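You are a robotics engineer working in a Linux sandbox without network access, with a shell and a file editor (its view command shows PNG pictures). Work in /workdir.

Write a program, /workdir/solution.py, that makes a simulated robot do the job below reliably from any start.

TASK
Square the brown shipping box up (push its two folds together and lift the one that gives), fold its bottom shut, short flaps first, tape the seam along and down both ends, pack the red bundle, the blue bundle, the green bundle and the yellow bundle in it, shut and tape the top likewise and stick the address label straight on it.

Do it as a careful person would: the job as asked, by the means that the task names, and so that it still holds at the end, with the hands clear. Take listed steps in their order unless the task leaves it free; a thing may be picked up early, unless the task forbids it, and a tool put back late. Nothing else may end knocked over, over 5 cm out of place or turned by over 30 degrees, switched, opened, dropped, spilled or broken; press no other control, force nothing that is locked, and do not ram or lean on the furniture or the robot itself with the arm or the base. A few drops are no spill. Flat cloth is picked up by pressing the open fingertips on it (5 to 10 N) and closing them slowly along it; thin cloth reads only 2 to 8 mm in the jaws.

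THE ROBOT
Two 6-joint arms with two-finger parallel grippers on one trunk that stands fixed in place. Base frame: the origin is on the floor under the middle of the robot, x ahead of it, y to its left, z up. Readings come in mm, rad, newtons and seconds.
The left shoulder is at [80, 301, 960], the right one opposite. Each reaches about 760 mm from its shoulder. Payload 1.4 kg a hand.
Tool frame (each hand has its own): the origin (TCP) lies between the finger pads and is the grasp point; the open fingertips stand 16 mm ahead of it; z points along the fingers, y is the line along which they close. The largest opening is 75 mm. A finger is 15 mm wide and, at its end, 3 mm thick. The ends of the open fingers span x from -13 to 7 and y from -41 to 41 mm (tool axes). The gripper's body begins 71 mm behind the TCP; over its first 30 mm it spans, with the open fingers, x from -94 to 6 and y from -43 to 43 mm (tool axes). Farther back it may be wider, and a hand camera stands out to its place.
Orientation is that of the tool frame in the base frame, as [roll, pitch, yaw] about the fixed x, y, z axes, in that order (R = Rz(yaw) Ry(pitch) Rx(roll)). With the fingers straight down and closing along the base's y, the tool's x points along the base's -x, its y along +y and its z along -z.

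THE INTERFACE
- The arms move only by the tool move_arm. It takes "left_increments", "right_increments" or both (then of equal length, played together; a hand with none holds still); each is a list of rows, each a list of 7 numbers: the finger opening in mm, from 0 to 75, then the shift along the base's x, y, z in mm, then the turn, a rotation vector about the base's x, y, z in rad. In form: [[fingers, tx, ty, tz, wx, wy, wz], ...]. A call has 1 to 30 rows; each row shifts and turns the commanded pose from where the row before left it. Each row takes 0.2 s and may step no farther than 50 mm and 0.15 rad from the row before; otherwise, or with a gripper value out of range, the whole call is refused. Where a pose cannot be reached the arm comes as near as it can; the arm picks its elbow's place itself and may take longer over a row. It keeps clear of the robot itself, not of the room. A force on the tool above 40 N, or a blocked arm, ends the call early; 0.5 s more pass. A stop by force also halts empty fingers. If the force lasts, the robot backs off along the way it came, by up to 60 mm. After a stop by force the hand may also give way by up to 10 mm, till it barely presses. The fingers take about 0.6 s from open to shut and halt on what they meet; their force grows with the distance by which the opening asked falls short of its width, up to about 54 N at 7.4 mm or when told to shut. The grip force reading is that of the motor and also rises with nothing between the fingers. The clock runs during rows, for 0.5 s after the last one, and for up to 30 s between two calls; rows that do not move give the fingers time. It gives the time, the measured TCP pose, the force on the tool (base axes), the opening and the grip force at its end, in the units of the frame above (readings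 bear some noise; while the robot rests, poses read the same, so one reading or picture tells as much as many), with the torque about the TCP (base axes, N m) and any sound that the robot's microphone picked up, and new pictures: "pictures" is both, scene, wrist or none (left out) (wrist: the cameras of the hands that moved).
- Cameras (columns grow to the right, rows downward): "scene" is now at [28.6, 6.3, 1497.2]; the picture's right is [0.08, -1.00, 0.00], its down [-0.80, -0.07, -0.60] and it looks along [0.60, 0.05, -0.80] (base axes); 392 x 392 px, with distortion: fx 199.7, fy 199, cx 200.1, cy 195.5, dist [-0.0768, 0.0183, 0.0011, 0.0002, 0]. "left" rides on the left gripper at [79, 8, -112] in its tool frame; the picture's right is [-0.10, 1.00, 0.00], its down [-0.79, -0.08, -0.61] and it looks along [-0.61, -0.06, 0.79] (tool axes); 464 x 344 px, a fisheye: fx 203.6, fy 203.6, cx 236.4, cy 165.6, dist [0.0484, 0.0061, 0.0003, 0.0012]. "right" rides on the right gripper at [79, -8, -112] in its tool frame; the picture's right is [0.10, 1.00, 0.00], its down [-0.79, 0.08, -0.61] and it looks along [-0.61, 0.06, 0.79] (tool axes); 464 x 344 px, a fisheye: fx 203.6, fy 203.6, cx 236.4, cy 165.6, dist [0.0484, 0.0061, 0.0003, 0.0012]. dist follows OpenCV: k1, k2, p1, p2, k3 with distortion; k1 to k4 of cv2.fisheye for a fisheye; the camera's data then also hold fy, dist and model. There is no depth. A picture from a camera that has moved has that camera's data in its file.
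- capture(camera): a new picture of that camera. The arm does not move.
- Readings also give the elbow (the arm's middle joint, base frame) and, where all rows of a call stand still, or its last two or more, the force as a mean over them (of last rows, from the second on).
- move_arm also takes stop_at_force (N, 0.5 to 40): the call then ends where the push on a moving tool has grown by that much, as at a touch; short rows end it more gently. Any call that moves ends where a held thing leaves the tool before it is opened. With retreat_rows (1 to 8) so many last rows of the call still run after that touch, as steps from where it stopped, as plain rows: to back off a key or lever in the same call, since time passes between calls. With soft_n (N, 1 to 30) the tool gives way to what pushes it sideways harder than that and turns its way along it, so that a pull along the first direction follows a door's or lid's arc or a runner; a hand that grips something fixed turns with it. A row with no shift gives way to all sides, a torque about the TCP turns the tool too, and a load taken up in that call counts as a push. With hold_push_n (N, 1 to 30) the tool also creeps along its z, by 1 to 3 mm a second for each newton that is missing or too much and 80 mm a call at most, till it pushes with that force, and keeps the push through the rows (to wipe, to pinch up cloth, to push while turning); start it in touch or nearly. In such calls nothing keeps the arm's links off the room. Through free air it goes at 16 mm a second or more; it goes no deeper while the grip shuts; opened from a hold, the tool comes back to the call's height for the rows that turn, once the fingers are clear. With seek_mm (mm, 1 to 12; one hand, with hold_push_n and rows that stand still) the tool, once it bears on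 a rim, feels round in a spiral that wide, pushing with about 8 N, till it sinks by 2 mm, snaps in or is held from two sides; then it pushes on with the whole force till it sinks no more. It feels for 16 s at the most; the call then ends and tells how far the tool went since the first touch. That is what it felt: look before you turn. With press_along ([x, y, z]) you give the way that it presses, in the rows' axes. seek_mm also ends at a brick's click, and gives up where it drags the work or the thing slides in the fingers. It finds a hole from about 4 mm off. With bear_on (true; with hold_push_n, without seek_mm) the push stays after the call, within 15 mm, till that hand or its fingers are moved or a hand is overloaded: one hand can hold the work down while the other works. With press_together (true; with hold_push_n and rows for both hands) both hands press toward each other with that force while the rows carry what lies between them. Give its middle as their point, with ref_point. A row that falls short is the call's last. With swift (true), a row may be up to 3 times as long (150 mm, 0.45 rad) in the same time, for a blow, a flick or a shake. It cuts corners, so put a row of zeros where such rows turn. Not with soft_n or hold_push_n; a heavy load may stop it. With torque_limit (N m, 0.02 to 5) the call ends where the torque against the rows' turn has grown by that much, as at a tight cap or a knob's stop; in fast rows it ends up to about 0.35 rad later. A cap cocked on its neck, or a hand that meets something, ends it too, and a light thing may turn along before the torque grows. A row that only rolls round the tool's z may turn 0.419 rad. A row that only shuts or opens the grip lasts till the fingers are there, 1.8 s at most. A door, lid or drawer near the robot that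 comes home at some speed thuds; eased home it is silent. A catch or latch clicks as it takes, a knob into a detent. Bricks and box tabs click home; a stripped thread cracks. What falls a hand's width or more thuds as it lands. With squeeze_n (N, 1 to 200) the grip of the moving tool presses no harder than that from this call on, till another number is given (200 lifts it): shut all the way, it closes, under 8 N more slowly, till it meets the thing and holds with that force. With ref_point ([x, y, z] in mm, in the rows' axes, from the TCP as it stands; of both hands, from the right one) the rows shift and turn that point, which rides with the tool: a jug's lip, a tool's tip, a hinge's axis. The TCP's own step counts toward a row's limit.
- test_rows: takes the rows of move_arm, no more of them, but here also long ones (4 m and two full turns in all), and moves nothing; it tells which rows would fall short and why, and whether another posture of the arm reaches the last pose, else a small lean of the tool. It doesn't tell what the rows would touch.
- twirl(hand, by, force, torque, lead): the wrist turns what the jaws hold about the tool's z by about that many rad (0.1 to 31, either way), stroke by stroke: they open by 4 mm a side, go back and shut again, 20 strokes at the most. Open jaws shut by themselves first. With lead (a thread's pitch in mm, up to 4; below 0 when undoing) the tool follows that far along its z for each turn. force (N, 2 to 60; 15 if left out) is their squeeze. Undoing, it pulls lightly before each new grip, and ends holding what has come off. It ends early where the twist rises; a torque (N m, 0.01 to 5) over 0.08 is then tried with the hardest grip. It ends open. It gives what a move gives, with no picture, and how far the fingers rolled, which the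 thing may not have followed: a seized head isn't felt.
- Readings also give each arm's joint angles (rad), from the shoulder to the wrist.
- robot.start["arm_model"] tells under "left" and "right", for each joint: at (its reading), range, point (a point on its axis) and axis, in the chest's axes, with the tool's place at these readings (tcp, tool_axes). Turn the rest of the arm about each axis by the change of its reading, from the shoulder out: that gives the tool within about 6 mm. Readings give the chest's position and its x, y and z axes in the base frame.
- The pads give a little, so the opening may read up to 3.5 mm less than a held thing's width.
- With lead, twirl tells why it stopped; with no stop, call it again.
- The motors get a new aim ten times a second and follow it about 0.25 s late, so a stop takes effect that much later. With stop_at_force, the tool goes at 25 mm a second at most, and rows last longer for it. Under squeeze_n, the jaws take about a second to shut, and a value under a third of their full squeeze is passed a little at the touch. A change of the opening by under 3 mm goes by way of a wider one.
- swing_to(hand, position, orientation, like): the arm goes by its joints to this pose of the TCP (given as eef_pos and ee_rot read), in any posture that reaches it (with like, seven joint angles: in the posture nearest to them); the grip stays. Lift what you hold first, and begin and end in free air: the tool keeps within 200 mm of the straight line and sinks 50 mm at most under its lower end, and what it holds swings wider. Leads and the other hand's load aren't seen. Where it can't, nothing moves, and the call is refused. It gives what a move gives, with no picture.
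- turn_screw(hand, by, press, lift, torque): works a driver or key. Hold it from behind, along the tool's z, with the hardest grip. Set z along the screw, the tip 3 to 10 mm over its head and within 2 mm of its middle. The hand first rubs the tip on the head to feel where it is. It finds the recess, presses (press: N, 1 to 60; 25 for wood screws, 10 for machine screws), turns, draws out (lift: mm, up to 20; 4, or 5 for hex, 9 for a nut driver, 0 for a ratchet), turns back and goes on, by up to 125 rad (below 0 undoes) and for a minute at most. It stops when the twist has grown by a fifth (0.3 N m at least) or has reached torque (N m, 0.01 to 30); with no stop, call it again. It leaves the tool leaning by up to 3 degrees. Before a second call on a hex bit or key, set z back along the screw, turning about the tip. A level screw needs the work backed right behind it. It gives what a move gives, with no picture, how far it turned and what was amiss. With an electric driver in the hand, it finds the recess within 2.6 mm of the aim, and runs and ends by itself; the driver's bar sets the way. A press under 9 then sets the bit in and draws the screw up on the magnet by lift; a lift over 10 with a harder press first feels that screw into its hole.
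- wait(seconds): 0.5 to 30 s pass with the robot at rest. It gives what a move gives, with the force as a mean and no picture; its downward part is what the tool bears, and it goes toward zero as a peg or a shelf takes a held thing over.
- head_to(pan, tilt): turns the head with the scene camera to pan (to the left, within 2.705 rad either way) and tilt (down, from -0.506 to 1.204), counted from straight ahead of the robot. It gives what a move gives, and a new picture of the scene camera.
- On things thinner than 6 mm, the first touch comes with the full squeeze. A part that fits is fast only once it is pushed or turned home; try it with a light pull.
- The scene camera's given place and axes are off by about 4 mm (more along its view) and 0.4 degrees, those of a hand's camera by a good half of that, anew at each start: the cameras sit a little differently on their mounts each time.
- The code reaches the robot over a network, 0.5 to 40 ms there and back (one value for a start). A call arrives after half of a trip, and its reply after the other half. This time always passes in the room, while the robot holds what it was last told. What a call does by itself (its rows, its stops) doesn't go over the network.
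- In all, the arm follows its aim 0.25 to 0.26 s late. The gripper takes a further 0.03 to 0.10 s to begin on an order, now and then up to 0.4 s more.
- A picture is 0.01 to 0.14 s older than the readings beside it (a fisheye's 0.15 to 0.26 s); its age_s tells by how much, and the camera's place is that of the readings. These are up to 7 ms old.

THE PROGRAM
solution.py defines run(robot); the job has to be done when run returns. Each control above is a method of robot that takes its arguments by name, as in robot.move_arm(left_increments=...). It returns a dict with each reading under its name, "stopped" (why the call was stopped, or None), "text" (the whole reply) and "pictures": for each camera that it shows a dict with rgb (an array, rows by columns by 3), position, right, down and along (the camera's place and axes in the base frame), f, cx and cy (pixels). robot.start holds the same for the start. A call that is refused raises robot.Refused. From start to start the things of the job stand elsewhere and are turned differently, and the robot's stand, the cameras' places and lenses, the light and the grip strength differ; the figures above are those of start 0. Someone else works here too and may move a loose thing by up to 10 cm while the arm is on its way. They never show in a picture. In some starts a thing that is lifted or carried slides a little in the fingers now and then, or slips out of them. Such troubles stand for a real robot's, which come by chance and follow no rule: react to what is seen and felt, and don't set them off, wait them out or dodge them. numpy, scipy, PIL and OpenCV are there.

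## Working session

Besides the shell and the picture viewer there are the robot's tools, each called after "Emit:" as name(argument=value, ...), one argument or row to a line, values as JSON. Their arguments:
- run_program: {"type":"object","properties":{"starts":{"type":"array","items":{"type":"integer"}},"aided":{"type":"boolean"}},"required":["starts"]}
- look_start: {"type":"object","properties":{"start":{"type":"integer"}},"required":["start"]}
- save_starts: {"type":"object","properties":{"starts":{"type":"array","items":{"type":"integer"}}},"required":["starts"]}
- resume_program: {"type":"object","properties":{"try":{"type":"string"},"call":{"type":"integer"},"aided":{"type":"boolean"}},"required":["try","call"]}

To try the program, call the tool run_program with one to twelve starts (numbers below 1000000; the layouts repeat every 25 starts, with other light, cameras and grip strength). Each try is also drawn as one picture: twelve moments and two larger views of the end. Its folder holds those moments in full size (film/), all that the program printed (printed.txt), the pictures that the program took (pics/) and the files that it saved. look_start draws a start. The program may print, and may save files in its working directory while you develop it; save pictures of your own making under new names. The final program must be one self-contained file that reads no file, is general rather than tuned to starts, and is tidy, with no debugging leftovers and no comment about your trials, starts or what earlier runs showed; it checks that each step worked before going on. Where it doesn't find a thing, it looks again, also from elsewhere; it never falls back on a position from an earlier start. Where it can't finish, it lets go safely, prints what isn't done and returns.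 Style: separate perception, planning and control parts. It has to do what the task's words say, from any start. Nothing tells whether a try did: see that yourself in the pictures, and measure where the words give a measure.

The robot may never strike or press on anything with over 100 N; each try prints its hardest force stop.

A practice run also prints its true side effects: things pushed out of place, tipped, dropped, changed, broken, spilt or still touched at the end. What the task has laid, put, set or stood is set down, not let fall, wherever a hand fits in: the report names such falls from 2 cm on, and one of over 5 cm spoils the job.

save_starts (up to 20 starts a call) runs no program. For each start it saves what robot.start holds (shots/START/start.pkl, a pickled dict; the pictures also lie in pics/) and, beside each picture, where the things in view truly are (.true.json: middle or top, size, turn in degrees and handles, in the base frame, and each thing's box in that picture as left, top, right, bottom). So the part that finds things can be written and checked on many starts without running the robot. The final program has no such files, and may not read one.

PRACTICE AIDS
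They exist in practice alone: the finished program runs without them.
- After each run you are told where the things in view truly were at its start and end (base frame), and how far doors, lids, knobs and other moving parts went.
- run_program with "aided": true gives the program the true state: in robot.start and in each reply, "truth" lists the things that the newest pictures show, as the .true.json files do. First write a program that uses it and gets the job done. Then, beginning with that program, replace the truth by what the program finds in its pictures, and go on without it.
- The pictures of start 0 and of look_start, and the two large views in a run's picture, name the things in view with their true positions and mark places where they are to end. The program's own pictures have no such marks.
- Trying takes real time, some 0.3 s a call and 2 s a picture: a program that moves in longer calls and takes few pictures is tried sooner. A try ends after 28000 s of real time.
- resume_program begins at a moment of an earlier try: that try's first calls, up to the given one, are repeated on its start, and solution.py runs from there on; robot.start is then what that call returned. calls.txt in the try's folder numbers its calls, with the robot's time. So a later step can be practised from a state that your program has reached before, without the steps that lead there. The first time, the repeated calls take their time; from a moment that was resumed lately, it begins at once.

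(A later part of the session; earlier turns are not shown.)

View /workdir/tmp/a.png

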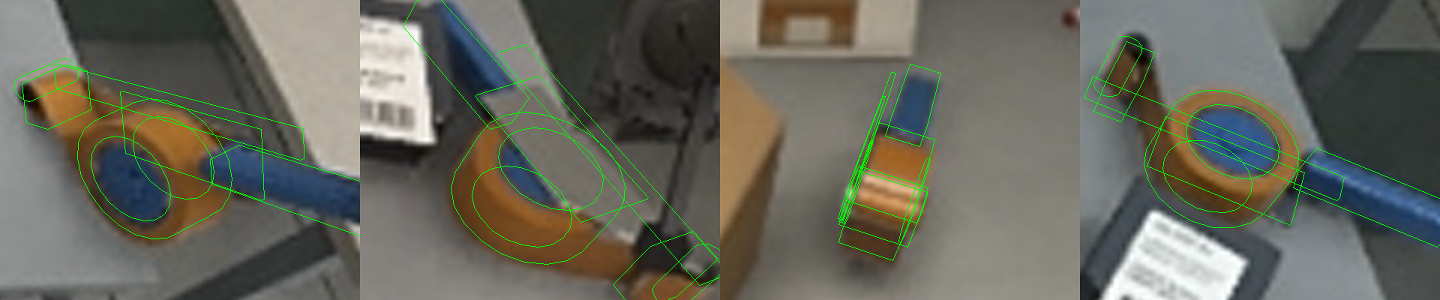

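```bash
cd /workdir && cat mc.sh mcs.sh; (FALL=1 FROM=5 TO=5 timeout 550 python3 fake.py 0 1 2 3 4 5 6 7 8 9 10 11 12 13 14 > tmp/fall.txt 2>&1 &) ; cat src/a_geom.py src/f_control.py
```

```text
# mc.sh A B : fake runs of synthetic layouts in the background -> tmp/mc.txt ; sh mcs.sh shows them
cd /workdir; nohup python3 fake.py "$@" > tmp/mc.txt 2>&1 &
cd /workdir; echo "done: $(grep -c 'cpu=' tmp/mc.txt) fail: $(grep -c FAIL tmp/mc.txt) running: $(pgrep -fc 'fake[.]py')"; sed "s/ [pd]:[a-z]*//g; s/ RAKE[0-9]*//g; s/'fold[0-9]*.fold:apart': -[1-4],\? \?//; s/'smooth[0-9]*.smooth:apart': -[1-5],\? \?//; s/'[a-z_0-9.]*:.slack': -1,\? \?//g" tmp/mc.txt | grep -v "ok \({}\)\? t=" | cut -c1-${W:-230}
"""Square up a shipping box, shut and tape its bottom, pack four bundles, shut and tape its top, label it."""
import math
from contextlib import suppress
from functools import cached_property, lru_cache, partial
from itertools import compress, product

import cv2
import numpy as np
from scipy.spatial.distance import cdist
from scipy.spatial.transform import Rotation

# ============================================================================
# Geometry
# ============================================================================
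EX, EY, EZ = np.eye(3)
rad = math.radians
deg = math.degrees


def vec(*a):
    return np.array(a, float)


def unit(v):
    v = np.asarray(v, float)
    return v / np.linalg.norm(v)


def rot(v):
    return cv2.Rodrigues(np.array(v, float))[0]


def rotvec(R):
    return Rotation.from_matrix(R).as_rotvec()


def rx(a):
    return rot(EX * rad(a))


def ry(a):
    return rot(EY * rad(a))


def rz(a):
    return rot(EZ * rad(a))


def bearing(v):
    """Which way a vector points over the floor, in degrees."""
    return deg(math.atan2(v[1], v[0]))


def pose(p=(0, 0, 0), R=None):
    T = np.eye(4)
    T[:3, 3] = p
    if R is not None:
        T[:3, :3] = R
    return T


def inv(T):
    return pose(-T[:3, :3].T @ T[:3, 3], T[:3, :3].T)


def apply(T, p):
    """Points of the frame T (or of each of several frames) in the outer frame."""
    origin = T[:3, 3] if T.ndim == 2 else T[:, None, :3, 3]
    return np.asarray(p, float) @ np.swapaxes(T[..., :3, :3], -1, -2) + origin


def nudged(T, x, y, yaw):
    """T, slid over the table and turned on the spot."""
    return pose(T[:3, 3] + (x, y, 0), rz(yaw) @ T[:3, :3])


def shifted(T, d):
    return pose(T[:3, 3] + d, T[:3, :3])


def placed(point, R, local):
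    """The pose with axes R that puts its own point `local` at `point`."""
    return pose(np.asarray(point, float) - R @ np.asarray(local, float), R)


def aim(z, x):
    """Tool axes with the fingers along z and the camera side toward x."""
    z = unit(z)
    y = unit(np.cross(z, x))
    return np.column_stack([np.cross(y, z), y, z])


def blend(A, B, s):
    w = rotvec(B[:3, :3] @ A[:3, :3].T)
    return pose(A[:3, 3] + s * (B[:3, 3] - A[:3, 3]), rot(w * s) @ A[:3, :3])


def between(A, B, count):
    return [blend(A, B, s) for s in np.linspace(0, 1, count)]


def gap(A, B):
    """Distance (mm) and angle (rad) between two poses."""
    return (float(np.linalg.norm(A[:3, 3] - B[:3, 3])),
            float(np.linalg.norm(rotvec(B[:3, :3] @ A[:3, :3].T))))


def near(A, B, distance, angle):
    return bool(np.less(gap(A, B), (distance, angle)).all())


def wrap(a, period=360.0):
    return (a + period / 2) % period - period / 2


def lattice(xs, ys, zs):
    return np.stack(np.meshgrid(xs, ys, zs, indexing="ij"), -1).reshape(-1, 3).astype(float)


class Chain:
    """Kinematics of one arm, from the robot's own description. Takes single values or stacks of them."""
    USED = [0, 1, 3, 4, 5, 6]

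    def __init__(self, model, chest):
        at, points, axes = (np.array(model[k])[self.USED] for k in ("at", "point", "axis"))
        self.lo, self.hi = np.array(model["range"])[self.USED].T
        self.lo[2] = 0.34  # the robot won't stretch its elbow any farther
        self.sense = np.sign(axes[0, 2])
        self.base = vec(*points[0, :2], points[1, 2]) + chest
        self.shoulder = np.linalg.norm(points[1, :2] - points[0, :2])
        self.upper, self.fore = np.linalg.norm(points[2:4] - points[1:3], axis=1)
        self.crank = at[1] + at[2] - math.acos((points[3, 2] - points[2, 2]) / self.fore)
        wrist = points[4] + axes[4] * (axes[4] @ (points[3] - points[4]))
        self.knuckle = np.linalg.norm(wrist - points[3])
        self.tcp = np.array(model["tool_axes"]) @ (model["tcp"] - wrist) * (1, 0, 1)

    def forward(self, q):
        """Tool pose, and a point on and the direction of each joint axis."""
        q = np.moveaxis(np.asarray(q, float), -1, 0)[..., None]
        out = np.cos(q[0]) * EX + self.sense * np.sin(q[0]) * EY
        side = np.cos(q[0]) * EY - self.sense * np.sin(q[0]) * EX

        def leaning(angle):
            return np.sin(angle) * out + np.cos(angle) * EZ

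        pitch = q[1] + q[2] + q[3]
        ahead, under = leaning(pitch), leaning(pitch + np.pi / 2)
        z = np.sin(q[4]) * ahead + self.sense * np.cos(q[4]) * side
        across = np.sin(q[4]) * side - self.sense * np.cos(q[4]) * ahead
        c, s = np.cos(q[5]), self.sense * np.sin(q[5])
        R = np.stack([c * under + s * across, c * across - s * under, z], -1)
        links = [0 * out, self.shoulder * out, self.upper * leaning(q[1]),
                 self.fore * leaning(q[1] + q[2] - self.crank), self.knuckle * ahead, 0 * out]
        points = self.base + np.cumsum(np.stack(links, -2), -2)
        T = np.zeros(R.shape[:-2] + (4, 4))
        T[..., :3, :3], T[..., :3, 3], T[..., 3, 3] = R, points[..., 5, :] + R @ self.tcp, 1
        axes = [self.sense * EZ + 0 * out, side, side, side, self.sense * under, self.sense * z]
        return T, points, np.stack(axes, -2)

    def inverse(self, T):
        """Joint angles, elbow up, for a tool pose. They lie out of range if it can't be reached."""
        x, z = T[..., :3, 0], T[..., :3, 2]
        wrist = T[..., :3, 3] - T[..., :3, :3] @ self.tcp - self.base
        turn = np.arctan2(wrist[..., 1], wrist[..., 0])

        def in_plane(v):
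            c, s = np.cos(turn), np.sin(turn)
            return v[..., 2] + 1j * (c * v[..., 0] + s * v[..., 1]), c * v[..., 1] - s * v[..., 0]

        (z_in, z_side), (x_in, x_side) = in_plane(z), in_plane(x)
        pitch = np.angle(-z_in) + np.pi
        span = in_plane(wrist)[0] - 1j * self.shoulder - self.knuckle * np.exp(1j * pitch)
        c = (np.abs(span) ** 2 - self.upper ** 2 - self.fore ** 2) / (2 * self.upper * self.fore)
        bend = np.arccos(np.clip(c, -1, 1)) - np.sqrt(2 * np.maximum(c - 1, 0))
        bent = np.maximum(bend, self.lo[2] - self.crank)
        lean = np.angle(span / (self.upper + self.fore * np.exp(1j * bent)))
        swivel = np.arccos(np.clip(self.sense * z_side, -1, 1))
        roll = np.arctan2(self.sense * x_side, np.sin(swivel) * (x_in * np.exp(-1j * pitch)).imag)
        return np.stack([self.sense * turn, lean, bend + self.crank, pitch - lean - bent - self.crank, swivel, roll], -1)

    def within(self, q, margin=0.0):
        margins = margin * vec(1, 1, 2.5, 1, 1, 1)
        return np.clip(q, self.lo + margins, self.hi - margins)

    def slack(self, q):
        """How far (rad) the joints stay inside their ranges. A nearly straight elbow's last bit gives little reach."""
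        bend = q[..., 2] - self.crank
        stretch = bend * np.abs(bend) - (self.lo[2] - self.crank) ** 2
        spare = np.minimum(q - self.lo, self.hi - q)
        spare[..., 2] = np.minimum(stretch, self.hi[2] - q[..., 2])
        return spare.min(-1)


# ============================================================================
# Control
# ============================================================================
class Arm:
    """One arm: its calibrated kinematics, its readings and what it was last told."""
    FLEX = np.radians([0, 0.055, 0.02, 0.45, 0, 0])      # unsensed bending, rad per N m
    PLAY = np.radians([0, 0, 0, 0, 0.3, 0.45])           # play that a load takes up
    LAG = vec(5, 7, 10, 10, 11, 10) / 1000               # how far friction lets a joint trail,
    LOAD_LAG = vec(1.5, 1.5, 1.5, 6, 6, 6) / 1000        # and by how much more for each N m
    DROOP = vec(0, 2, 5, 0, 0, 0) / 1000
    STIFFNESS = vec(80, 80, 80, 10, 10, 10)              # N m per rad

    def __init__(self, name, model, reply):
        self.name = name
        self.side = 1 if name == "left" else -1
        self.chain = Chain(model, np.array(reply["chest position"]))
        self.offsets, self.shift, self.mount = np.zeros(6), np.zeros(3), np.eye(4)
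        self.carry(None)
        self.push_point = TIP
        self.trim = np.zeros(6)
        self.read(reply)
        self.grip = min(self.width, OPEN)
        self.rebase()

    def read(self, reply):
        n = self.name
        self.q = np.array(reply[n + "_joint angles"])[Chain.USED]
        self.reported = pose(reply[n + "_eef_pos"], Rotation.from_euler("xyz", reply[n + "_ee_rot"]).as_matrix())
        self.force = np.array(reply.get(n + "_mean force", reply[n + "_ft_force"]))
        self.width = reply[n + "_grip_width"]

    def carry(self, thing, grasp=None, load=None):
        """Note what the hand holds: its name, the tool's pose in its frame, and its middle and weight."""
        self.thing, self.grasp = thing, grasp
        self.held = [part.at(inv(grasp)) for part in PARTS[thing]] if thing else []
        self.load = load and (apply(inv(grasp), load[0]), load[1])

    @property
    def idle(self):
        return not (self.thing or self.push.any())

    @property
    def burdened(self):
        return bool(self.load) and self.load[1] > 2

    def rebase(self):
        """Take the arm's aim to be where it now stands."""
        self.aimed, self.trend = self.q.copy(), np.zeros(6)
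        self.push = self.pushing = EASE     # force to exert, in base axes, and how far it has been built up
        self.told = self.chain.forward(self.q)[0]

    def torques(self, q, own=True):
        T, points, axes = self.chain.forward(q)
        weights = [((T @ (*self.load[0], 1))[..., :3], self.load[1], 6)] if self.load else []
        if own:
            weights += [((T @ (-40, 0, -110, 1))[..., :3], 8.8, 6), (points[..., 4, :], 3.9, 4),
                        (points[..., 3, :], 5.9, 3), (points[..., 2, :], 12.8, 2)]
        torque = np.zeros(np.shape(q))
        for place, newtons, joints in weights:
            lever = (place[..., None, :] - points) / 1000
            torque += newtons * (lever[..., 0] * axes[..., 1] - lever[..., 1] * axes[..., 0]) * (np.arange(6) < joints)
        return torque

    def sag(self, q):
        torque = self.torques(q)
        return self.FLEX * torque + self.PLAY * np.tanh(torque / 0.1)

    def yielding(self, q, arrived):
        """How far beyond q the motors have to aim in order to get there, or to stay once friction helps."""
        T, points, axes = self.chain.forward(q)
        pushing = np.cross(axes, apply(T, self.push_point) - points) @ self.pushing / 1000
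        bearing_up = pushing - self.torques(q, own=False)
        trend = -0.6 * np.tanh(bearing_up / 0.2) if arrived else self.trend
        friction = (self.LAG + self.LOAD_LAG * np.abs(pushing - self.torques(q))) * trend
        return self.trim - self.DROOP + friction + bearing_up / self.STIFFNESS

    def pose_at(self, q):
        return pose(self.shift) @ self.chain.forward(q + self.offsets + self.sag(q))[0]

    @property
    def pose(self):
        return self.pose_at(self.q)

    @property
    def goal(self):
        return self.pose_at(self.aimed)

    def solve(self, T, rough=False):
        """Joint readings that put the true tool at T; out of range if there are none."""
        q = self.chain.inverse(pose(-self.shift) @ T) - self.offsets
        return q if rough else q - self.sag(q)

    def nearest(self, T):
        return self.chain.within(self.solve(T), 0.08)

    def outline(self, track, width=None, held=None):
        """Middles and radii of balls that outline the arm, the hand and what it holds, for each posture."""
        T, points, axes = self.chain.forward(track + self.offsets + self.sag(track))
        local = np.vstack([hand_outline(round(self.width if width is None else width)),
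                           *(p.filling() for p in (self.held if held is None else held))])
        middles = np.concatenate([limb_outline(points, axes, self.chain.sense), apply(T, local)], -2)
        return middles + self.shift, np.r_[LIMB_RADII, np.zeros(len(local))]

    def row(self, q, push=None, arrived=False):
        """The next row of a move, so that the joints come to rest at q."""
        if push is not None:
            self.push = push
        self.trend = np.clip(self.trend + (q - self.aimed) / 0.006, -1, 1)
        self.trim = self.trim * math.exp(-np.abs(q - self.aimed).max() / 0.5)
        self.aimed = q
        change = self.push - self.pushing
        self.pushing = self.pushing + change * min(1, 3.0 / max(np.linalg.norm(change), 0.1))
        ahead = self.chain.within(q + self.yielding(q, arrived), 0.015)
        T, before = self.chain.forward(ahead)[0], self.told
        far, turn = gap(before, T)
        self.told = T = blend(before, T, min(1, 49 / max(far, 1), 0.147 / max(turn, 0.01)))
        return [float(v) for v in (min(self.grip, OPEN), *(T[:3, 3] - before[:3, 3]), *rotvec(T[:3, :3] @ before[:3, :3].T))]


class Rig:
    """Both arms and the cameras, in true (calibrated) coordinates."""

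    def __init__(self, robot, scene):
        self.robot, self.scene = robot, scene
        self.arms = {h: Arm(h, robot.start["arm_model"][h], robot.start) for h in HANDS}
        self.left, self.right = self.arms["left"], self.arms["right"]
        self.head_mount = np.eye(4)
        self.reply, self.heard, self.adrift, self.rested = robot.start, "", set(), True

    def note(self, reply):
        self.heard += str(reply.get("heard") or "")
        if "left_eef_pos" in reply:
            self.reply = reply
            for arm in self.arms.values():
                arm.read(reply)
        return reply

    def adopt(self, calibration):
        self.head_mount = calibration.error(calibration.result("scene"))
        for name, arm in self.arms.items():
            arm.offsets, arm.shift, mount = np.split(calibration.result(name), (6, 9))
            arm.mount = calibration.error(mount)

    def turn_head(self, pan):
        self.note(self.robot.head_to(pan=pan, tilt=0.99))
        self.wait(0.5)

    def view(self, camera, show_held=False):
        if camera != "scene" and not self.rested:       # its pictures come late, and would show the arm still swinging
            self.wait(0.5)
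        view = View(self.note(self.robot.capture(camera=camera))["pictures"][camera], camera)
        if camera == "scene":
            view.pose = view.nominal @ self.head_mount
        else:
            arm = self.arms[camera]
            view.q, view.nominal = arm.q + arm.sag(arm.q), inv(arm.reported) @ view.pose
            view.pose = arm.pose @ view.nominal @ arm.mount
        for arm in self.arms.values():
            view.hide(*arm.outline(arm.q, held=() if show_held else None))
        return view

    def play(self, tracks, rest=0):
        """Run tracks ({arm: [(joints, push), ...]}) together."""
        count = max(len(t) for t in tracks.values()) + rest
        for first in range(0, count, 28):
            part = {a: [t[min(i, len(t) - 1)] for i in range(first, min(first + 28, count))] for a, t in tracks.items()}
            stopped, aims = self.send(part)
            if stopped and "blocked;" in stopped and any(a.burdened for a in self.arms.values()):
                stopped, _ = self.send({arm: [end] * 6 for arm, end in aims.items()})   # its sag may pass for a block
            if stopped:
                raise Trouble(f"the robot stopped a move ({stopped})")

    def send(self, tracks):
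        """One call. Tells why it was stopped, if it was, and where the arms were to end."""
        rows = {arm: [arm.row(*stop) for stop in track] for arm, track in tracks.items()}
        if any(arm.burdened for arm in tracks):
            for arm in tracks:
                rows[arm] += [arm.row(arm.aimed), arm.row(arm.aimed, arrived=arm.burdened)]
        aims = {arm: (arm.aimed, arm.push) for arm in self.arms.values()}
        try:
            reply = self.note(self.robot.move_arm(**{a.name + "_increments": r for a, r in rows.items()}))
        except self.robot.Refused as refusal:
            reply = {"stopped": f"refused: {refusal}"}
        self.rested = False
        stopped = reply["stopped"] or ("out of reach" if "hand out of reach" in reply["text"] else None)
        if stopped:
            self.adrift = set(self.arms.values())
            for arm in self.adrift:
                if f"({arm.name} hand): the held thing left" in stopped:
                    arm.carry(None)
                arm.rebase()
        return stopped, aims

    def anchor(self):
        """Rows count from the robot's commanded pose, which a stop leaves uncertain: set it outright."""
        for arm in sorted(self.adrift, key=lambda a: a.side):
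            with suppress(self.robot.Refused):
                turn = Rotation.from_matrix(arm.told[:3, :3]).as_euler("xyz")
                reply = self.robot.swing_to(hand=arm.name, position=arm.told[:3, 3].tolist(), orientation=turn.tolist(),
                                            like=list(self.reply[arm.name + "_joint angles"]))
                if not self.note(reply)["stopped"]:
                    self.adrift.remove(arm)

    def move(self, paths, step=30.0, rest=0):
        """Straight lines through {arm: stop or stops}, by step mm a row. A stop is a pose or (pose, push)."""
        stops = {a: [(a.goal, a.push)] for a in paths}
        for arm, path in paths.items():
            for stop in path if isinstance(path, list) else [path]:
                stops[arm].append(stop if isinstance(stop, tuple) else (stop, stops[arm][-1][1]))
        tracks = {a: [] for a in paths}
        for k in range(1, max(len(p) for p in stops.values())):
            legs = {a: (*p[min(k - 1, len(p) - 1)], *p[min(k, len(p) - 1)]) for a, p in stops.items()}
            far, turn, harder = np.max([(*gap(A, B), np.linalg.norm(b - a)) for A, a, B, b in legs.values()], axis=0)
            count = max(1, math.ceil(max(far / step, turn / min(0.12, step / 200), harder / 3)))
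            for arm, (A, push_a, B, push_b) in legs.items():
                for s in np.arange(1, count + 1) / count:
                    q = arm.solve(blend(A, B, s))
                    if arm.chain.slack(q) < -0.1:
                        raise Trouble(f"the {arm.name} arm can't reach {B[:3, 3].round()}")
                    tracks[arm].append((arm.chain.within(q), (1 - s) * push_a + s * push_b))
        self.play(tracks, rest)

    def withdraw(self, arm, *shifts):
        """Stop pushing, and go through places shifted from here, or as near to them as the joints allow."""
        way = [arm.pose_at(arm.nearest(shifted(arm.goal, shift))) for shift in shifts]
        self.move({arm: [(arm.goal, EASE), *way]}, 20)

    def travel(self, goals, without=()):
        """Go to tool poses ({arm: pose}) by a way that touches nothing."""
        self.anchor()
        ends = {arm: arm.solve(T) for arm, T in goals.items() if not near(arm.goal, T, 1, 0.01)}
        for arm, q in ends.items():
            if arm.chain.slack(q) < -0.05:
                raise NoRoom(f"the {arm.name} arm can't reach {goals[arm][:3, 3].round()}")
        for stage in routes((self.left, self.right), ends, self.scene.blocks(*without)):
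            self.play({arm: list(zip(track[1:])) for arm, track in stage.items()}, rest=1)

    def jaws(self, widths, rows=3):
        for arm, width in widths.items():
            arm.grip = float(width)
        self.play({a: [(a.aimed,)] * rows for a in widths})

    def press(self, pushes, rest=1):
        """Change the pushes ({arm: force}) on the spot."""
        self.move({arm: (arm.goal, push) for arm, push in pushes.items()}, rest=rest)

    def wait(self, seconds):
        self.note(self.robot.wait(seconds=seconds))
        self.rested = True

    def settle(self, *arms, within=2.0, rounds=2):
        """In free air: take out what the arms still lie off their goals."""
        for _ in range(rounds):
            off = [a for a in arms if max(np.multiply(gap(a.pose, a.goal), (1, 120))) > within]
            if not off:
                return
            for arm in off:
                arm.trim = arm.trim + 0.8 * (arm.aimed - arm.q)
            self.play({a: [(a.aimed,)] for a in off})
```

```bash
cd /workdir && cat src/d_planning.py src/e1_box.py src/e2_top.py
```

```text
# ============================================================================
# Planning: reach, clearance and routes
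# ============================================================================
class Trouble(Exception):
    """A step can't be done or didn't work."""


class NoRoom(Trouble):
    """No plan was found; nothing has moved."""


class Spoilt(Trouble):
    """Trying again won't mend it."""


ROOMY = 25.0                        # more clearance than this is of no further use, mm
MM_PER_RAD = 160.0                  # makes a joint's slack comparable to a clearance


def clearance(points, radii, blocks):
    """The least distance between balls (last axis) and blocks."""
    least = np.full(points.shape[:-2], 3 * ROOMY)
    low, high = points.reshape(-1, 3).min(0) - 100, points.reshape(-1, 3).max(0) + 100
    for block in blocks:
        corners = block.corners()
        if (corners.max(0) > low).all() and (corners.min(0) < high).all():
            least = np.minimum(least, (block.distance(points) - radii).min(-1))
    return least


def arm_clearance(arm, track, blocks, width=None, held=None):
    """How far the arm stays from the blocks, the robot's body and itself, at each posture of the track."""
    points, radii = arm.outline(track, width, held)
    hand = points[:, len(LIMB_RADII):]
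    upper_arm = np.array([cdist(h, p[:6]).min() for h, p in zip(hand, points)]) - LIMB_RADII[0]
    return np.minimum(upper_arm, clearance(points[:, 3:], radii[3:], blocks + BODY))


def arms_apart(arm, track, other, other_track, *hands):
    (a, ra), (b, rb) = arm.outline(track, *hands), other.outline(other_track, *hands)
    b = np.broadcast_to(b, (len(a),) + b.shape[1:])
    return np.array([(cdist(p, q) - ra[:, None] - rb).min() for p, q in zip(a, b)]) - 10


class Sweep:
    """Tool poses that an arm has to reach without touching the blocks."""

    def __init__(self, arm, poses, width, blocks=(), held=(), allow=0.0, gain=1.0):
        self.arm, self.width, self.blocks, self.held = arm, width, list(blocks), held
        self.allow, self.gain = allow, gain     # for blocks that have to be approached closely
        self.track = arm.solve(np.array(poses), rough=True)

    def reach(self):
        return MM_PER_RAD * self.arm.chain.slack(self.track).min()

    def room(self):
        track = self.track - self.arm.sag(self.track)
        return self.gain * (self.allow + arm_clearance(self.arm, track, self.blocks, self.width, self.held).min())


class Meeting:
    """Like a sweep, but against the other arm at the start of its own."""

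    def __init__(self, sweep, other):
        self.reach = sweep.reach
        self.room = lambda: 12 + arms_apart(sweep.arm, sweep.track, other.arm, other.track[:1], other.width, ()).min()


def best_few(options, count, least=3.0):
    """Of options (plan, cost, sweeps), those with the most reach and room to spare for their cost: (merit, plan)."""
    reached = [(min(ROOMY, *(s.reach() for s in sweeps)), cost, plan, sweeps) for plan, cost, sweeps in options]
    best, bar = [], -np.inf
    for spare, cost, plan, sweeps in sorted(reached, key=lambda r: r[1] - r[0]):
        for sweep in sweeps:
            if spare >= least and spare - cost > bar:
                spare = min(spare, sweep.room())
        if spare >= least and spare - cost > bar:
            best = sorted(best + [(spare - cost, plan)], key=lambda b: -b[0])[:count]
            bar = best[-1][0] if len(best) == count else bar
    return best


def choose(options, what):
    for _, plan in best_few(options, 1):
        return plan
    raise NoRoom(f"there is no room or reach to {what}")


def joint_track(arm, postures):
    """Straight through postures in joint space, in steps that fit a row."""
    track = [postures[0]]
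    for a, b in zip(postures, postures[1:]):
        way = arm.pose_at(np.linspace(a, b, 9))
        far, turn = 8 * np.max([gap(A, B) for A, B in zip(way, way[1:])], axis=0)
        track += list(np.linspace(a, b, 1 + math.ceil(max(1, far / 44, turn / 0.13, *np.abs(b - a) / 0.16)))[1:])
    return np.array(track)


def detours(arm, start, end):
    """Lists of via postures, the shortest first."""
    A, B = arm.pose_at(start), arm.pose_at(end)
    yield []
    for back, up in ((40, 0), (0, 50), (50, 50), (90, 20), (30, 110), (80, 130), (30, 200)):
        a, b = (arm.nearest(shifted(T, EZ * up - back * T[:3, 2])) for T in (A, B))
        yield from ([a], [b], [a, b])
    random = np.random.default_rng(0)
    for spread in np.linspace(0.15, 0.9, 250):
        a, b = (arm.nearest(shifted(T, (EZ * random.random() - T[:3, 2] * random.random()) * 90
                                    + random.normal(size=3) * (30, 30, 0))) for T in (A, B))
        s = random.uniform(0.2, 0.8)
        middle = (1 - s) * a + s * b + spread * (random.normal(size=6) * 0.7 + (0, -0.5, -0.2, 0, 0, 0))
        yield [a, arm.chain.within(middle, 0.1), b]


def easing(arm, track, room):
    """By how much a track beats the clearance that it should gain on leaving its ends."""
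    way = np.r_[0, np.cumsum(np.linalg.norm(np.diff(arm.pose_at(track)[:, :3, 3], axis=0), axis=1))]
    wanted = np.minimum(ROOMY, np.minimum(min(room[0], 15) + 0.12 * way, min(room[-1], 15) + 0.12 * (way[-1] - way)))
    return (room - wanted).min() + 3


def route(arm, start, end, blocks, other=None, other_posture=None):
    """A joint track that keeps clear of the blocks and the other arm, or None."""
    for vias in detours(arm, start, end):
        track = joint_track(arm, [start, *vias, end])
        for probe in (track, resampled(track, 3 * len(track))):
            if easing(arm, probe, arm_clearance(arm, probe, blocks)) < 0:
                break
        else:
            if other is None or easing(arm, track, arms_apart(arm, track, other, other_posture[None])) >= 0:
                return track
    return None


def resampled(track, count):
    s = np.linspace(0, len(track) - 1, count)
    return np.column_stack([np.interp(s, np.arange(len(track)), joint) for joint in track.T])


def routes(arms, ends, blocks):
    """Stages ({arm: track}) that take the arms to their end postures: together if they can, else in turn."""
    left, right = (ends.get(arm, arm.aimed)[None] for arm in arms)
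    if arms_apart(arms[0], left, arms[1], right)[0] < 0:
        raise NoRoom("the arms would meet")
    if len(ends) == 2:
        tracks = {arm: route(arm, arm.aimed, end, blocks) for arm, end in ends.items()}
        if all(t is not None for t in tracks.values()):
            count = max(len(t) for t in tracks.values())
            (a, ta), (b, tb) = ((arm, resampled(t, count)) for arm, t in tracks.items())
            apart = arms_apart(a, ta, b, tb)
            if apart.min() >= min(ROOMY, apart[0] - 3, apart[-1] - 3):
                return [{a: ta, b: tb}]
    for first, second in (arms, arms[::-1]):
        stages = []
        for arm, other, posture in ((first, second, second.aimed), (second, first, ends.get(first, first.aimed))):
            if arm in ends:
                stages.append({arm: route(arm, arm.aimed, ends[arm], blocks, other, posture)})
                if stages[-1][arm] is None:
                    break
        else:
            return stages
    raise NoRoom("there is no free way for the " + " and the ".join(a.name for a in ends) + " arm")


# ============================================================================
# Planning: squaring and turning the box
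# ============================================================================
FOLD_STOP = placed((-20, 207, -1), rx(-40) @ DOWN, TIP)     # the shut left hand at the flat box's left fold
FOLD_FINGER = vec(0, -OPEN / 2, 16)                         # the right hand's fingertip behind the right fold


def fold_lift(shear, up=0.0):
    """The open right hand astride the right fold, in the flat box's frame, when the box is raised to that shear."""
    c, s = math.cos(rad(shear)), math.sin(rad(shear))
    point = (np.interp(shear, (30, 90), (-20, -8)), -35 - 170 * c - 4 * s,
             up + 170 * s - np.interp(shear, (14, 40), (5, 13)))
    return placed(point, ry(-np.interp(shear, (30, 90), (0, 30))) @ rx(13) @ DOWN, FOLD_FINGER)


def lifting(flat, shear, newtons=0.0, down=0.0, up=0.0):
    """The right hand's pose and push at the fold of a box that lay flat there."""
    return flat.foot @ fold_lift(shear, up), flat.foot[:3, :3] @ (0, newtons, -down)


def bracing(flat, newtons):
    """The left hand's pose and push against it."""
    return flat.foot @ FOLD_STOP, flat.foot[:3, :3] @ (0, -newtons, -3 - newtons / 20)


class BoxPlanner(TablePlanner):
    """Adds what is done to the box as a whole."""

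    def squaring(self):
        box = self.scene.box
        flat = inv(box.foot) @ box.raised(Carton.FLAT).foot
        return Plan([Touch(self.left, flat @ shifted(FOLD_STOP, EY * 10), SHUT, (0, 5, 60)),
                     Touch(self.right, flat @ shifted(fold_lift(box.shear), EY * -10), OPEN, (0, 0, 70))])

    def squaring_place(self):
        """Where the flat box is best squared up."""
        now, fixed = self.scene.box.foot, self.scene.only(*self.FIXED)
        nearest = max(440, self.scene.places["table"][0, 3] + 100)
        options = []
        for x, y, yaw in product((0, 20, 40, -15, -30), range(-80, 101, 20), (0, 8, -6)):
            foot = pose((nearest + x, y, TABLE), rz(yaw))
            room = clearance(apply(np.array(between(now, foot, 6)), footprint(FLAT_BOX.parts)), 0, fixed)
            if room[1:].min() > min(room[0] - 1, 10):
                cost = 0.03 * (max(x, -20 * x) + abs(y + 20)) + 0.3 * max(yaw, -6 * yaw)
                options.append((foot, 0.02 * gap(now, foot)[0] + cost, [
                    Sweep(self.left, [foot @ FOLD_STOP], SHUT, fixed),
                    Sweep(self.right, [foot @ fold_lift(a) for a in (2, 30, 60, 90, 115, 138)], OPEN, fixed)]))
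        return choose(options, "square the box up")

    @property
    def folding_place(self):
        return pose(self.spot(max(self.station[0], 458), -5, 135), rz(-78))

    def work_zone(self):
        """The part of the table that the box and the hands need once it is square."""
        return [Drum(self.station, (350, 350, 200)), Block(self.station + (20, 0, 0), (180, 480, 200)),
                Block(self.folding_place, (265, 195, 200))]

    def squaring_zone(self, foot):
        flat = [Block(frame, (290, 425, 200)) for frame in between(self.scene.box.foot, foot, 5)[1:]]
        hands = [Block(foot @ pose((-15, 265, 0)), (220, 120, 200)), Block(foot @ pose((0, -235, 0)), (180, 60, 200))]
        return flat + hands + self.turning_zone(foot @ FLAT_BOX.raised(90).foot)

    @staticmethod
    def turning_zone(foot):
        return [Block(foot @ pose((-20, 0, 0)), (115, 630, 200))]

    def slide(self, foot):
        """Both hands press on the flat box and draw it to a place."""
        now = self.scene.box.foot
        way = between(now, foot, 5)

        def options(arm):
            for x, y, pitch, turn in product((0, -35), (110, 150), (20, 28, GRIPPING), (0, -25 * arm.side)):
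                point = (x, y * arm.side, 11 - 3 * arm.side * y / 205)
                touch = Touch(arm, placed(point, rz(turn) @ ry(-pitch) @ DOWN, NAIL), 40)
                touch.away[2] += 170 * math.sin(rad(self.scene.box.shear - Carton.FLAT))
                poses = [touch.at(now, 1), *(touch.at(frame) for frame in way), touch.at(foot, 1)]
                yield touch, 0.05 * (pitch + abs(x)), self.sweeps(arm, poses, touch.width, "box")

        return Plan([choose(options(arm), "slide the flat box") for arm in (self.left, self.right)], way[1:])

    def feet(self, yaw, aside=0.0, ahead=0.0):
        """Places at and about the station, with their costs."""
        return [(pose(self.station + (x + ahead, y + aside, 0), rz(yaw)), 0.2 * math.hypot(x, y))
                for x, y in ((0, 0), (-20, 0), (20, 0), (0, -30), (0, 30))]

    def turn(self, angle, feet):
        for _, plan in sorted(self.turns(self.scene.box, angle, feet), key=lambda o: -o[0]):
            return plan
        raise NoRoom("there is no room or reach to turn the box")

    def turning_feet(self, ends):
        """Where the box could stand for a quarter turn."""
        return [(foot, cost) for foot, cost in self.feet(0) + self.feet(0, aside=70)
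                if any(self.turns(self.scene.box.changed(foot=foot), 90, ends))]

    def turns(self, box, angle, feet):
        """Ways (merit, plan) to squeeze the box, tip it away from the robot by the angle, and set it on a foot.

        The hands take it near the side that goes up, so that it hangs right even if it pivots on the fingertips.
        """
        depth, half, _ = np.abs(box.stance) @ (box.LENGTH, box.WIDTH, box.HEIGHT - box.CARD) / 2
        middle = apply(box.middle, EZ * 13.5 * ((box.lower == box.SHUT) * 2.3 - (box.upper == box.SHUT)))
        if angle:
            middle -= (min(60, depth - 15), 0, 4)
        shares = np.linspace(0, 1, 7)
        for (foot, cost), pivot in product(feet, (0, 10, 20) if angle else [0]):
            boxes = [box.changed(foot=blend(box.foot, foot, s), stance=ry(angle * s) @ box.stance) for s in shares]
            resting = [b.foot @ b.middle @ inv(box.middle) @ placed(middle, ry(-pivot * s), middle)
                       for b, s in zip(boxes, shares)]
            way = [box.foot, *(shifted(frame, EZ * 14 * (angle > 0)) for frame in resting), resting[-1]]
            best = [best_few(self.squeezes(arm, middle + EY * half * arm.side, way, angle), 1)
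                    for arm in (self.left, self.right)]
            room = clearance(apply(np.array(way[2:]), footprint(box.parts)), 0, self.scene.blocks("box", "table")).min()
            if all(best) and room > 3:
                (a, left), (b, right) = best[0][0], best[1][0]
                yield min(a, b, room) - cost - pivot / 2, Plan([left, right], way[1:], boxes[-1].settled())

    def squeezes(self, arm, point, way, angle):
        manners = [(pitch, -EX, NAIL, abs(pitch - 23)) for pitch in (10, 15, 19, 23, 27, 33, 42, 55)]
        if not angle:
            manners += [(pitch, EX, KNUCKLE, 0) for pitch in (30, 45, 60, 75, 90)]
        for slant, (pitch, camera, edge, cost) in product((20, 27, GRIPPING, 44)[:3 if angle else 4], manners):
            fingers = (math.sin(rad(slant)), -arm.side * math.cos(rad(slant)), 0)
            axes = ry(pitch) @ rx(3 * arm.side * (angle > 0)) @ aim(fingers, camera)
            touch = Touch(arm, placed(point, axes, edge), 20 if angle else 66, (0, 30 * arm.side, 0))
            poses = [touch.at(way[0], 1), *(touch.at(frame) for frame in way), touch.at(way[-1], 1)]
            yield touch, 0.1 * (abs(slant - 31) + (cost if angle else 90 - pitch)) + 12 * (slant > GRIPPING), [
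                *self.sweeps(arm, poses, touch.width, "box"),
                Sweep(arm, poses[1:2], touch.width, self.scene.only("box"), allow=ROOMY)]


# ============================================================================
# Planning: flaps, tape, packing and the label
# ============================================================================
def folding(box, k, turn, angle):
    """Shut fingers on the outside of flap k, in the frame of the box's foot. On the short flaps they face each other."""
    pitch = np.interp(angle, (0, 90, 135, 150), (60, 42, 25, 19)) if k < 2 else np.interp(angle, (0, 90), (60, 50))
    axes = box.HINGES[k][:3, :3] @ rz(180 + turn) @ ry(-pitch) @ DOWN
    point = apply(box.flap(k, angle), (2, (-28, 28, 0, 0)[k], 66))
    return placed(point, axes, (np.interp(angle, (30, 50), (-13, 6)), 0, 16))


def straddling(box, pitch, angle):
    """The open left hand: its right fingertip is on the left long flap, the other comes down beside the wall."""
    return placed(apply(box.flap(2, angle), (2, 0, 61)), rx(-25) @ ry(-pitch) @ DOWN, RIGHT_NAIL)


def pinching(box, k, aside, turn, pitch, angle):
    """The jaws on flap k, that far along it from its middle."""
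    return box.flap(k, angle) @ pose((0, aside, 61), rz(turn) @ ry(-pitch) @ DOWN)


def rolling(box, along_seam, height, tilt):
    """The tape gun, with its roller that far toward the robot from the lid's middle, and that high over it."""
    return placed(apply(box.lid, (-along_seam, 0, height)), ry(tilt) @ rx(90), ROLLER)


def label_grasp(camera, turn, pitch=0.0):
    """The right hand's jaws over and under the label's near end, in the label's frame. Camera is 1 (left) or -1."""
    corner, aside = (KNUCKLE, -10 * camera) if camera * turn >= 0 else (NAIL, 10 * camera)
    return placed((-36, aside - 0.3 * turn, 0), ry(pitch) @ rz(turn) @ aim(EX, camera * EY), corner)


def laying(box, side, slope, height):
    """The label's frame, when its near end is that high over the lid and its far end dips to its place."""
    ahead = 102 - math.sqrt(102 ** 2 - min(height, 55) ** 2)
    return box.foot @ placed(apply(box.lid, (ahead - 45, side, height)), ry(slope), -45 * EX)


def slipping_off(T):
    """The way by which the hand at T draws its lower finger from under the label, and leaves."""
    back = -unit(T[:3, 2] * (1, 1, 0))
    return [shifted(T, 48 * back), shifted(T, 56 * back + (0, -15, 30))]


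class Planner(BoxPlanner):
    SLOTS = ((42, 12, 0), (-30, -5, 0), (42, 12, 1), (-30, -5, 1))      # a bundle's y in the box, its tilt, its layer

    def flaps(self, jobs):
        """Hands fold flaps in: {arm: (flap, start angle, end angle)}. The result is each one's pose for an angle."""
        box = self.scene.box

        def options(arm, k, start, end):
            if k == 2:
                width, manners = OPEN, [(partial(straddling, box, pitch), pitch - 30) for pitch in (12, 20, 30, 40)]
            else:
                width, manners = SHUT, [(partial(folding, box, k, turn * arm.side), turn - 15 * (k > 1))
                                        for turn in (0, 15, 28, 38)]
            for posing, odd in manners:
                touch = Touch(arm, posing(start), width, box.flap(k, start)[:3, 0] * 25)
                poses = [box.foot @ posing(angle) for angle in np.linspace(start, end, 6)]
                yield (touch, k, posing), 0.2 * abs(odd), self.sweeps(arm, [touch.at(box.foot, 1), *poses], width, "box")

        chosen = [choose(options(arm, *job), "fold the flaps") for arm, job in jobs.items()]
        return Plan([touch for touch, *_ in chosen], result={touch.arm: manner for touch, *manner in chosen})

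    def swing(self, foot, bends):
        """The left hand pinches a flap and swings the box by it. With bends, it first bends the left long flap to one."""
        box, options = self.scene.box, []
        grips = [(2, 103, -90, pitch, 34, 1.5 * abs(pitch - 66)) for pitch in (66, 56, 74) if box.upper[1]]
        if not (bends and grips):
            grips += [(k, aside, turn, pitch, 70, 0.2 * pitch + 0.1 * abs(aside) + 3 * k)
                      for k, aside, turn, pitch in product([2] if bends else range(4), (0, 45, -45), (90, -90), (0, 15, 30))
                      if not box.upper[k] and (k > 1 or not aside)]
        for (k, *manner, width, cost), (back, up) in product(grips, ((55, 0), (15, 48))):
            start, posing = box.upper[k], partial(pinching, box, k, *manner)
            touch = Touch(self.left, posing(start), width, EZ * (up + 15 * (width > 50)) - back * posing(start)[:3, 2])
            for held in bends or [start]:
                after = box.bent(k, max(0.56 * held, start)).changed(foot=foot)
                way = [*(box.foot @ posing(angle) for angle in np.linspace(start, held, 5)),
                       *(frame @ posing(np.clip(held, 0, 51)) for frame in between(box.foot, foot, 6)),
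                       foot @ posing(after.upper[k])]
                way.append(way[-1] @ inv(touch.local) @ touch.at(pose(), 1))
                options.append((Plan([touch], way, after), cost + 0.15 * up - 4 * abs(held - start),
                                self.sweeps(self.left, [touch.at(box.foot, 1), *way], width, "box")))
        return choose(options, "turn the box by a flap")

    @cached_property
    def taping_feet(self):
        """At the station, or so far to its left that the gun finds room beside the box."""
        for farthest, aside, yaw in ((455, -5, -27), (447, 25, -25), (440, 50, -24)):
            feet = self.feet(yaw, aside, min(0, farthest - self.station[0]))
            if len(self.free_places("gun", [Block(feet[0][0], (270, 200, 400))], True, ("box", *BUNDLES))) > 8:
                break
        return feet

    def can_tape(self):
        farthest = self.scene.box.foot @ rolling(self.scene.box, -175, 10, 87) @ self.TAPING_GRASP
        return Sweep(self.right, [farthest], OPEN).reach() > 5

    def hold(self, beside=False):
        """The left hand holds both long flaps down at their near end, or just the box, beside the seam."""
        box, options = self.scene.box, []
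        ways = product((0, -30), [68], (-70, -58, -45), (55, 62)) if beside else product([-78], [0], (-25, -15), (42, 50))
        for x, y, turn, pitch in ways:
            local = box.lid @ placed((x, y, 0), rz(turn) @ ry(-pitch) @ DOWN, NAIL)
            touch = Touch(self.left, local, *((45, (0, 0, 30)) if beside else (OPEN, (0, 0, 70))))
            options.append((Plan([touch]), 0.1 * (turn + pitch - x),
                            self.sweeps(self.left, touch.way_in(box.foot), touch.width, "box")))
        return choose(options, "hold the box")

    def parting(self):
        """From the foot of the tape's near end, the gun draws away till the tape parts."""
        box, arm, options = self.scene.box, self.right, []
        for far, aside, tilt in product((175, 200, 225), (-135, -105), (55, 70, 85)):
            guns = [rolling(box, 160, -58, 42), shifted(rolling(box, far, -40, tilt), EY * aside)]
            way = between(*(box.foot @ gun @ arm.grasp for gun in guns), 4)
            if math.hypot(far - 124, aside) > 135:
                options.append((way, 0.05 * tilt, [Sweep(arm, way, arm.width, self.scene.blocks("table"), None, allow=8)]))
        return best_few(options, 1, -np.inf)[0][1]

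    def lowering(self, grasp):
        """Options for taking the next bundle down into the box: tool poses in the frame of the box's foot.

        The bundles go to the far end, so that the near short flap can be creased down past them.
        """
        y, tilt, layer = self.SLOTS[len(self.scene.packed)]
        foot, inside = self.scene.box.foot, self.scene.only("box", *self.scene.packed)
        for pitch, lean in product((0, -8), (0, 12, 22)):
            axes = rx(tilt) @ ry(-pitch) @ rz(0 if grasp[0, 0] < 0 else 180)
            height = 8 + 34 * layer - (PARTS["red"][0].corners() @ axes[2]).min()
            down = pose((34, y, height), axes) @ grasp
            top = pose(down[:3, 3] + (0, -0.4 * y, 200 - 34 * layer), ry(-lean) @ down[:3, :3])
            way = between(top, shifted(down, EZ * 15), 5) + [shifted(down, EX * (6 + 14 * layer))]
            poses = [foot @ T for T in way]
            yield way, 0.1 * lean - 0.4 * pitch, [
                Sweep(self.left, poses, 50, inside, allow=12),
                Sweep(self.left, poses[:-1], 45, inside, [PARTS["red"][0].at(inv(grasp))], allow=10)]

    def take_for_packing(self, name):
        return choose(((Plan([touch]), cost - merit, sweeps) for merit, touch in self.grasps(name, (18, 24), (4,))
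                       for _, cost, sweeps in self.lowering(touch.local)), f"pack the {NAMES[name]}")

    @property
    def packing_place(self):
        return pose(self.spot(max(425, self.scene.places["table"][0, 3] + 105), 90, 165), rz(-25))

    def peering(self):
        """The left hand over the open box, with its camera looking in."""
        return self.scene.box.foot @ pose((-10, 0, 235), ry(-22) @ DOWN)

    def gun_returns(self, home):
        return [(nudged(home, x, y, 0), 0.3 * math.hypot(x, y)) for x, y in product((-18, 0, 18), (-22, 0, 22))
                if self.room_at(footprint(PARTS["gun"]), [nudged(home, x, y, 0)], self.scene.blocks("gun", "table")) > 6]

    def peeling(self, manner, without):
        """Options for taking the label. The steeper the hand, the wider it opens to get a finger under it."""
        feeder = self.scene.frame("feeder")
        for pitch in (15, 22, 28, 35, 42):
            local = label_grasp(*manner, pitch)
            touch = Touch(self.right, local, 22 + 0.65 * pitch, -34 * local[:3, 2])
            poses = touch.way_in(feeder)
            yield touch, 0.5 * (pitch - 15), [
                *self.sweeps(self.right, poses + [shifted(poses[-1], EZ * 110)], touch.width, "feeder", *without),
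                Sweep(self.right, poses, touch.width, self.scene.only("feeder")[:1], allow=4, gain=5)]

    def peelings(self, *without):
        """The handiest ways to take the label, were these things gone: (merit, plan). The result is the grasp."""
        for camera, turns in ((1, (20, 30, 38, 45)), (1, (10, 0, -15)), (-1, (0, -12, -25, -35, -45))):
            ways = [(merit - 0.2 * abs(turn - 32), Plan([touch], result=label_grasp(camera, turn)))
                    for turn in turns for merit, touch in best_few(self.peeling((camera, turn), without), 1, 3 + 4 * len(without))]
            if ways:
                return ways
        return []

    def sticking(self, box, grasp):
        """Options for laying the label: its side of the seam, its slope, and the turn of the hand that presses it."""
        for side, slope, turn in product((-40, 42), (19, 26, 33), (-65, -90, -115)):
            poses = [laying(box, side, slope, h) @ grasp for h in (110, 50, 15)]
            poses += slipping_off(poses[-1])
            presses = [self.smoothing(x, y, turn).at(box.foot, off)
                       for x, y, off in ((30, side, 0), (30, side + 120, 2), (-32, side, 0))]
            low = Sweep(self.right, poses[2:], 8, [part.at(box.foot) for part in box.parts], gain=4)
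            pressing = Sweep(self.left, presses, 24, self.scene.only(*self.FIXED))
            yield (side, slope, turn), 0.5 * (slope - 19) - 0.1 * turn, [
                *self.sweeps(self.right, poses, 8, "box", "gun"), low, pressing, Meeting(low, pressing)]

    def label_plans(self, box, peelings):
        """Those of the peelings after which the label can be laid on this box, the best first."""
        plans = [(a + b, plan) for a, plan in peelings for b, _ in best_few(self.sticking(box, plan.result), 1, 6)]
        return [plan for _, plan in sorted(plans, key=lambda p: -p[0])]

    def take_label(self):
        for plan in self.label_plans(self.scene.box, self.peelings()):
            return plan
        raise NoRoom("there is no room or reach to take the label and lay it on the box")

    def label_feet(self):
        """Where the box could stand for labelling and, at a high cost, on its way there."""
        peelings = self.peelings("gun", "box")
        return [(foot, cost + 0.4 * abs(yaw) + 80 * (not self.label_plans(self.scene.box.changed(foot=foot), peelings)))
                for yaw in (0, 12, 24, 36) for foot, cost in self.feet(yaw, aside=70)[:3]]

    def smoothing(self, x, y, turn):
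        """The left hand's fingertips on the lid."""
        return Touch(self.left, self.scene.box.lid @ placed((x, y, 0), rz(turn) @ ry(-GRIPPING) @ DOWN, NAIL), 24, (0, 0, 30))
```

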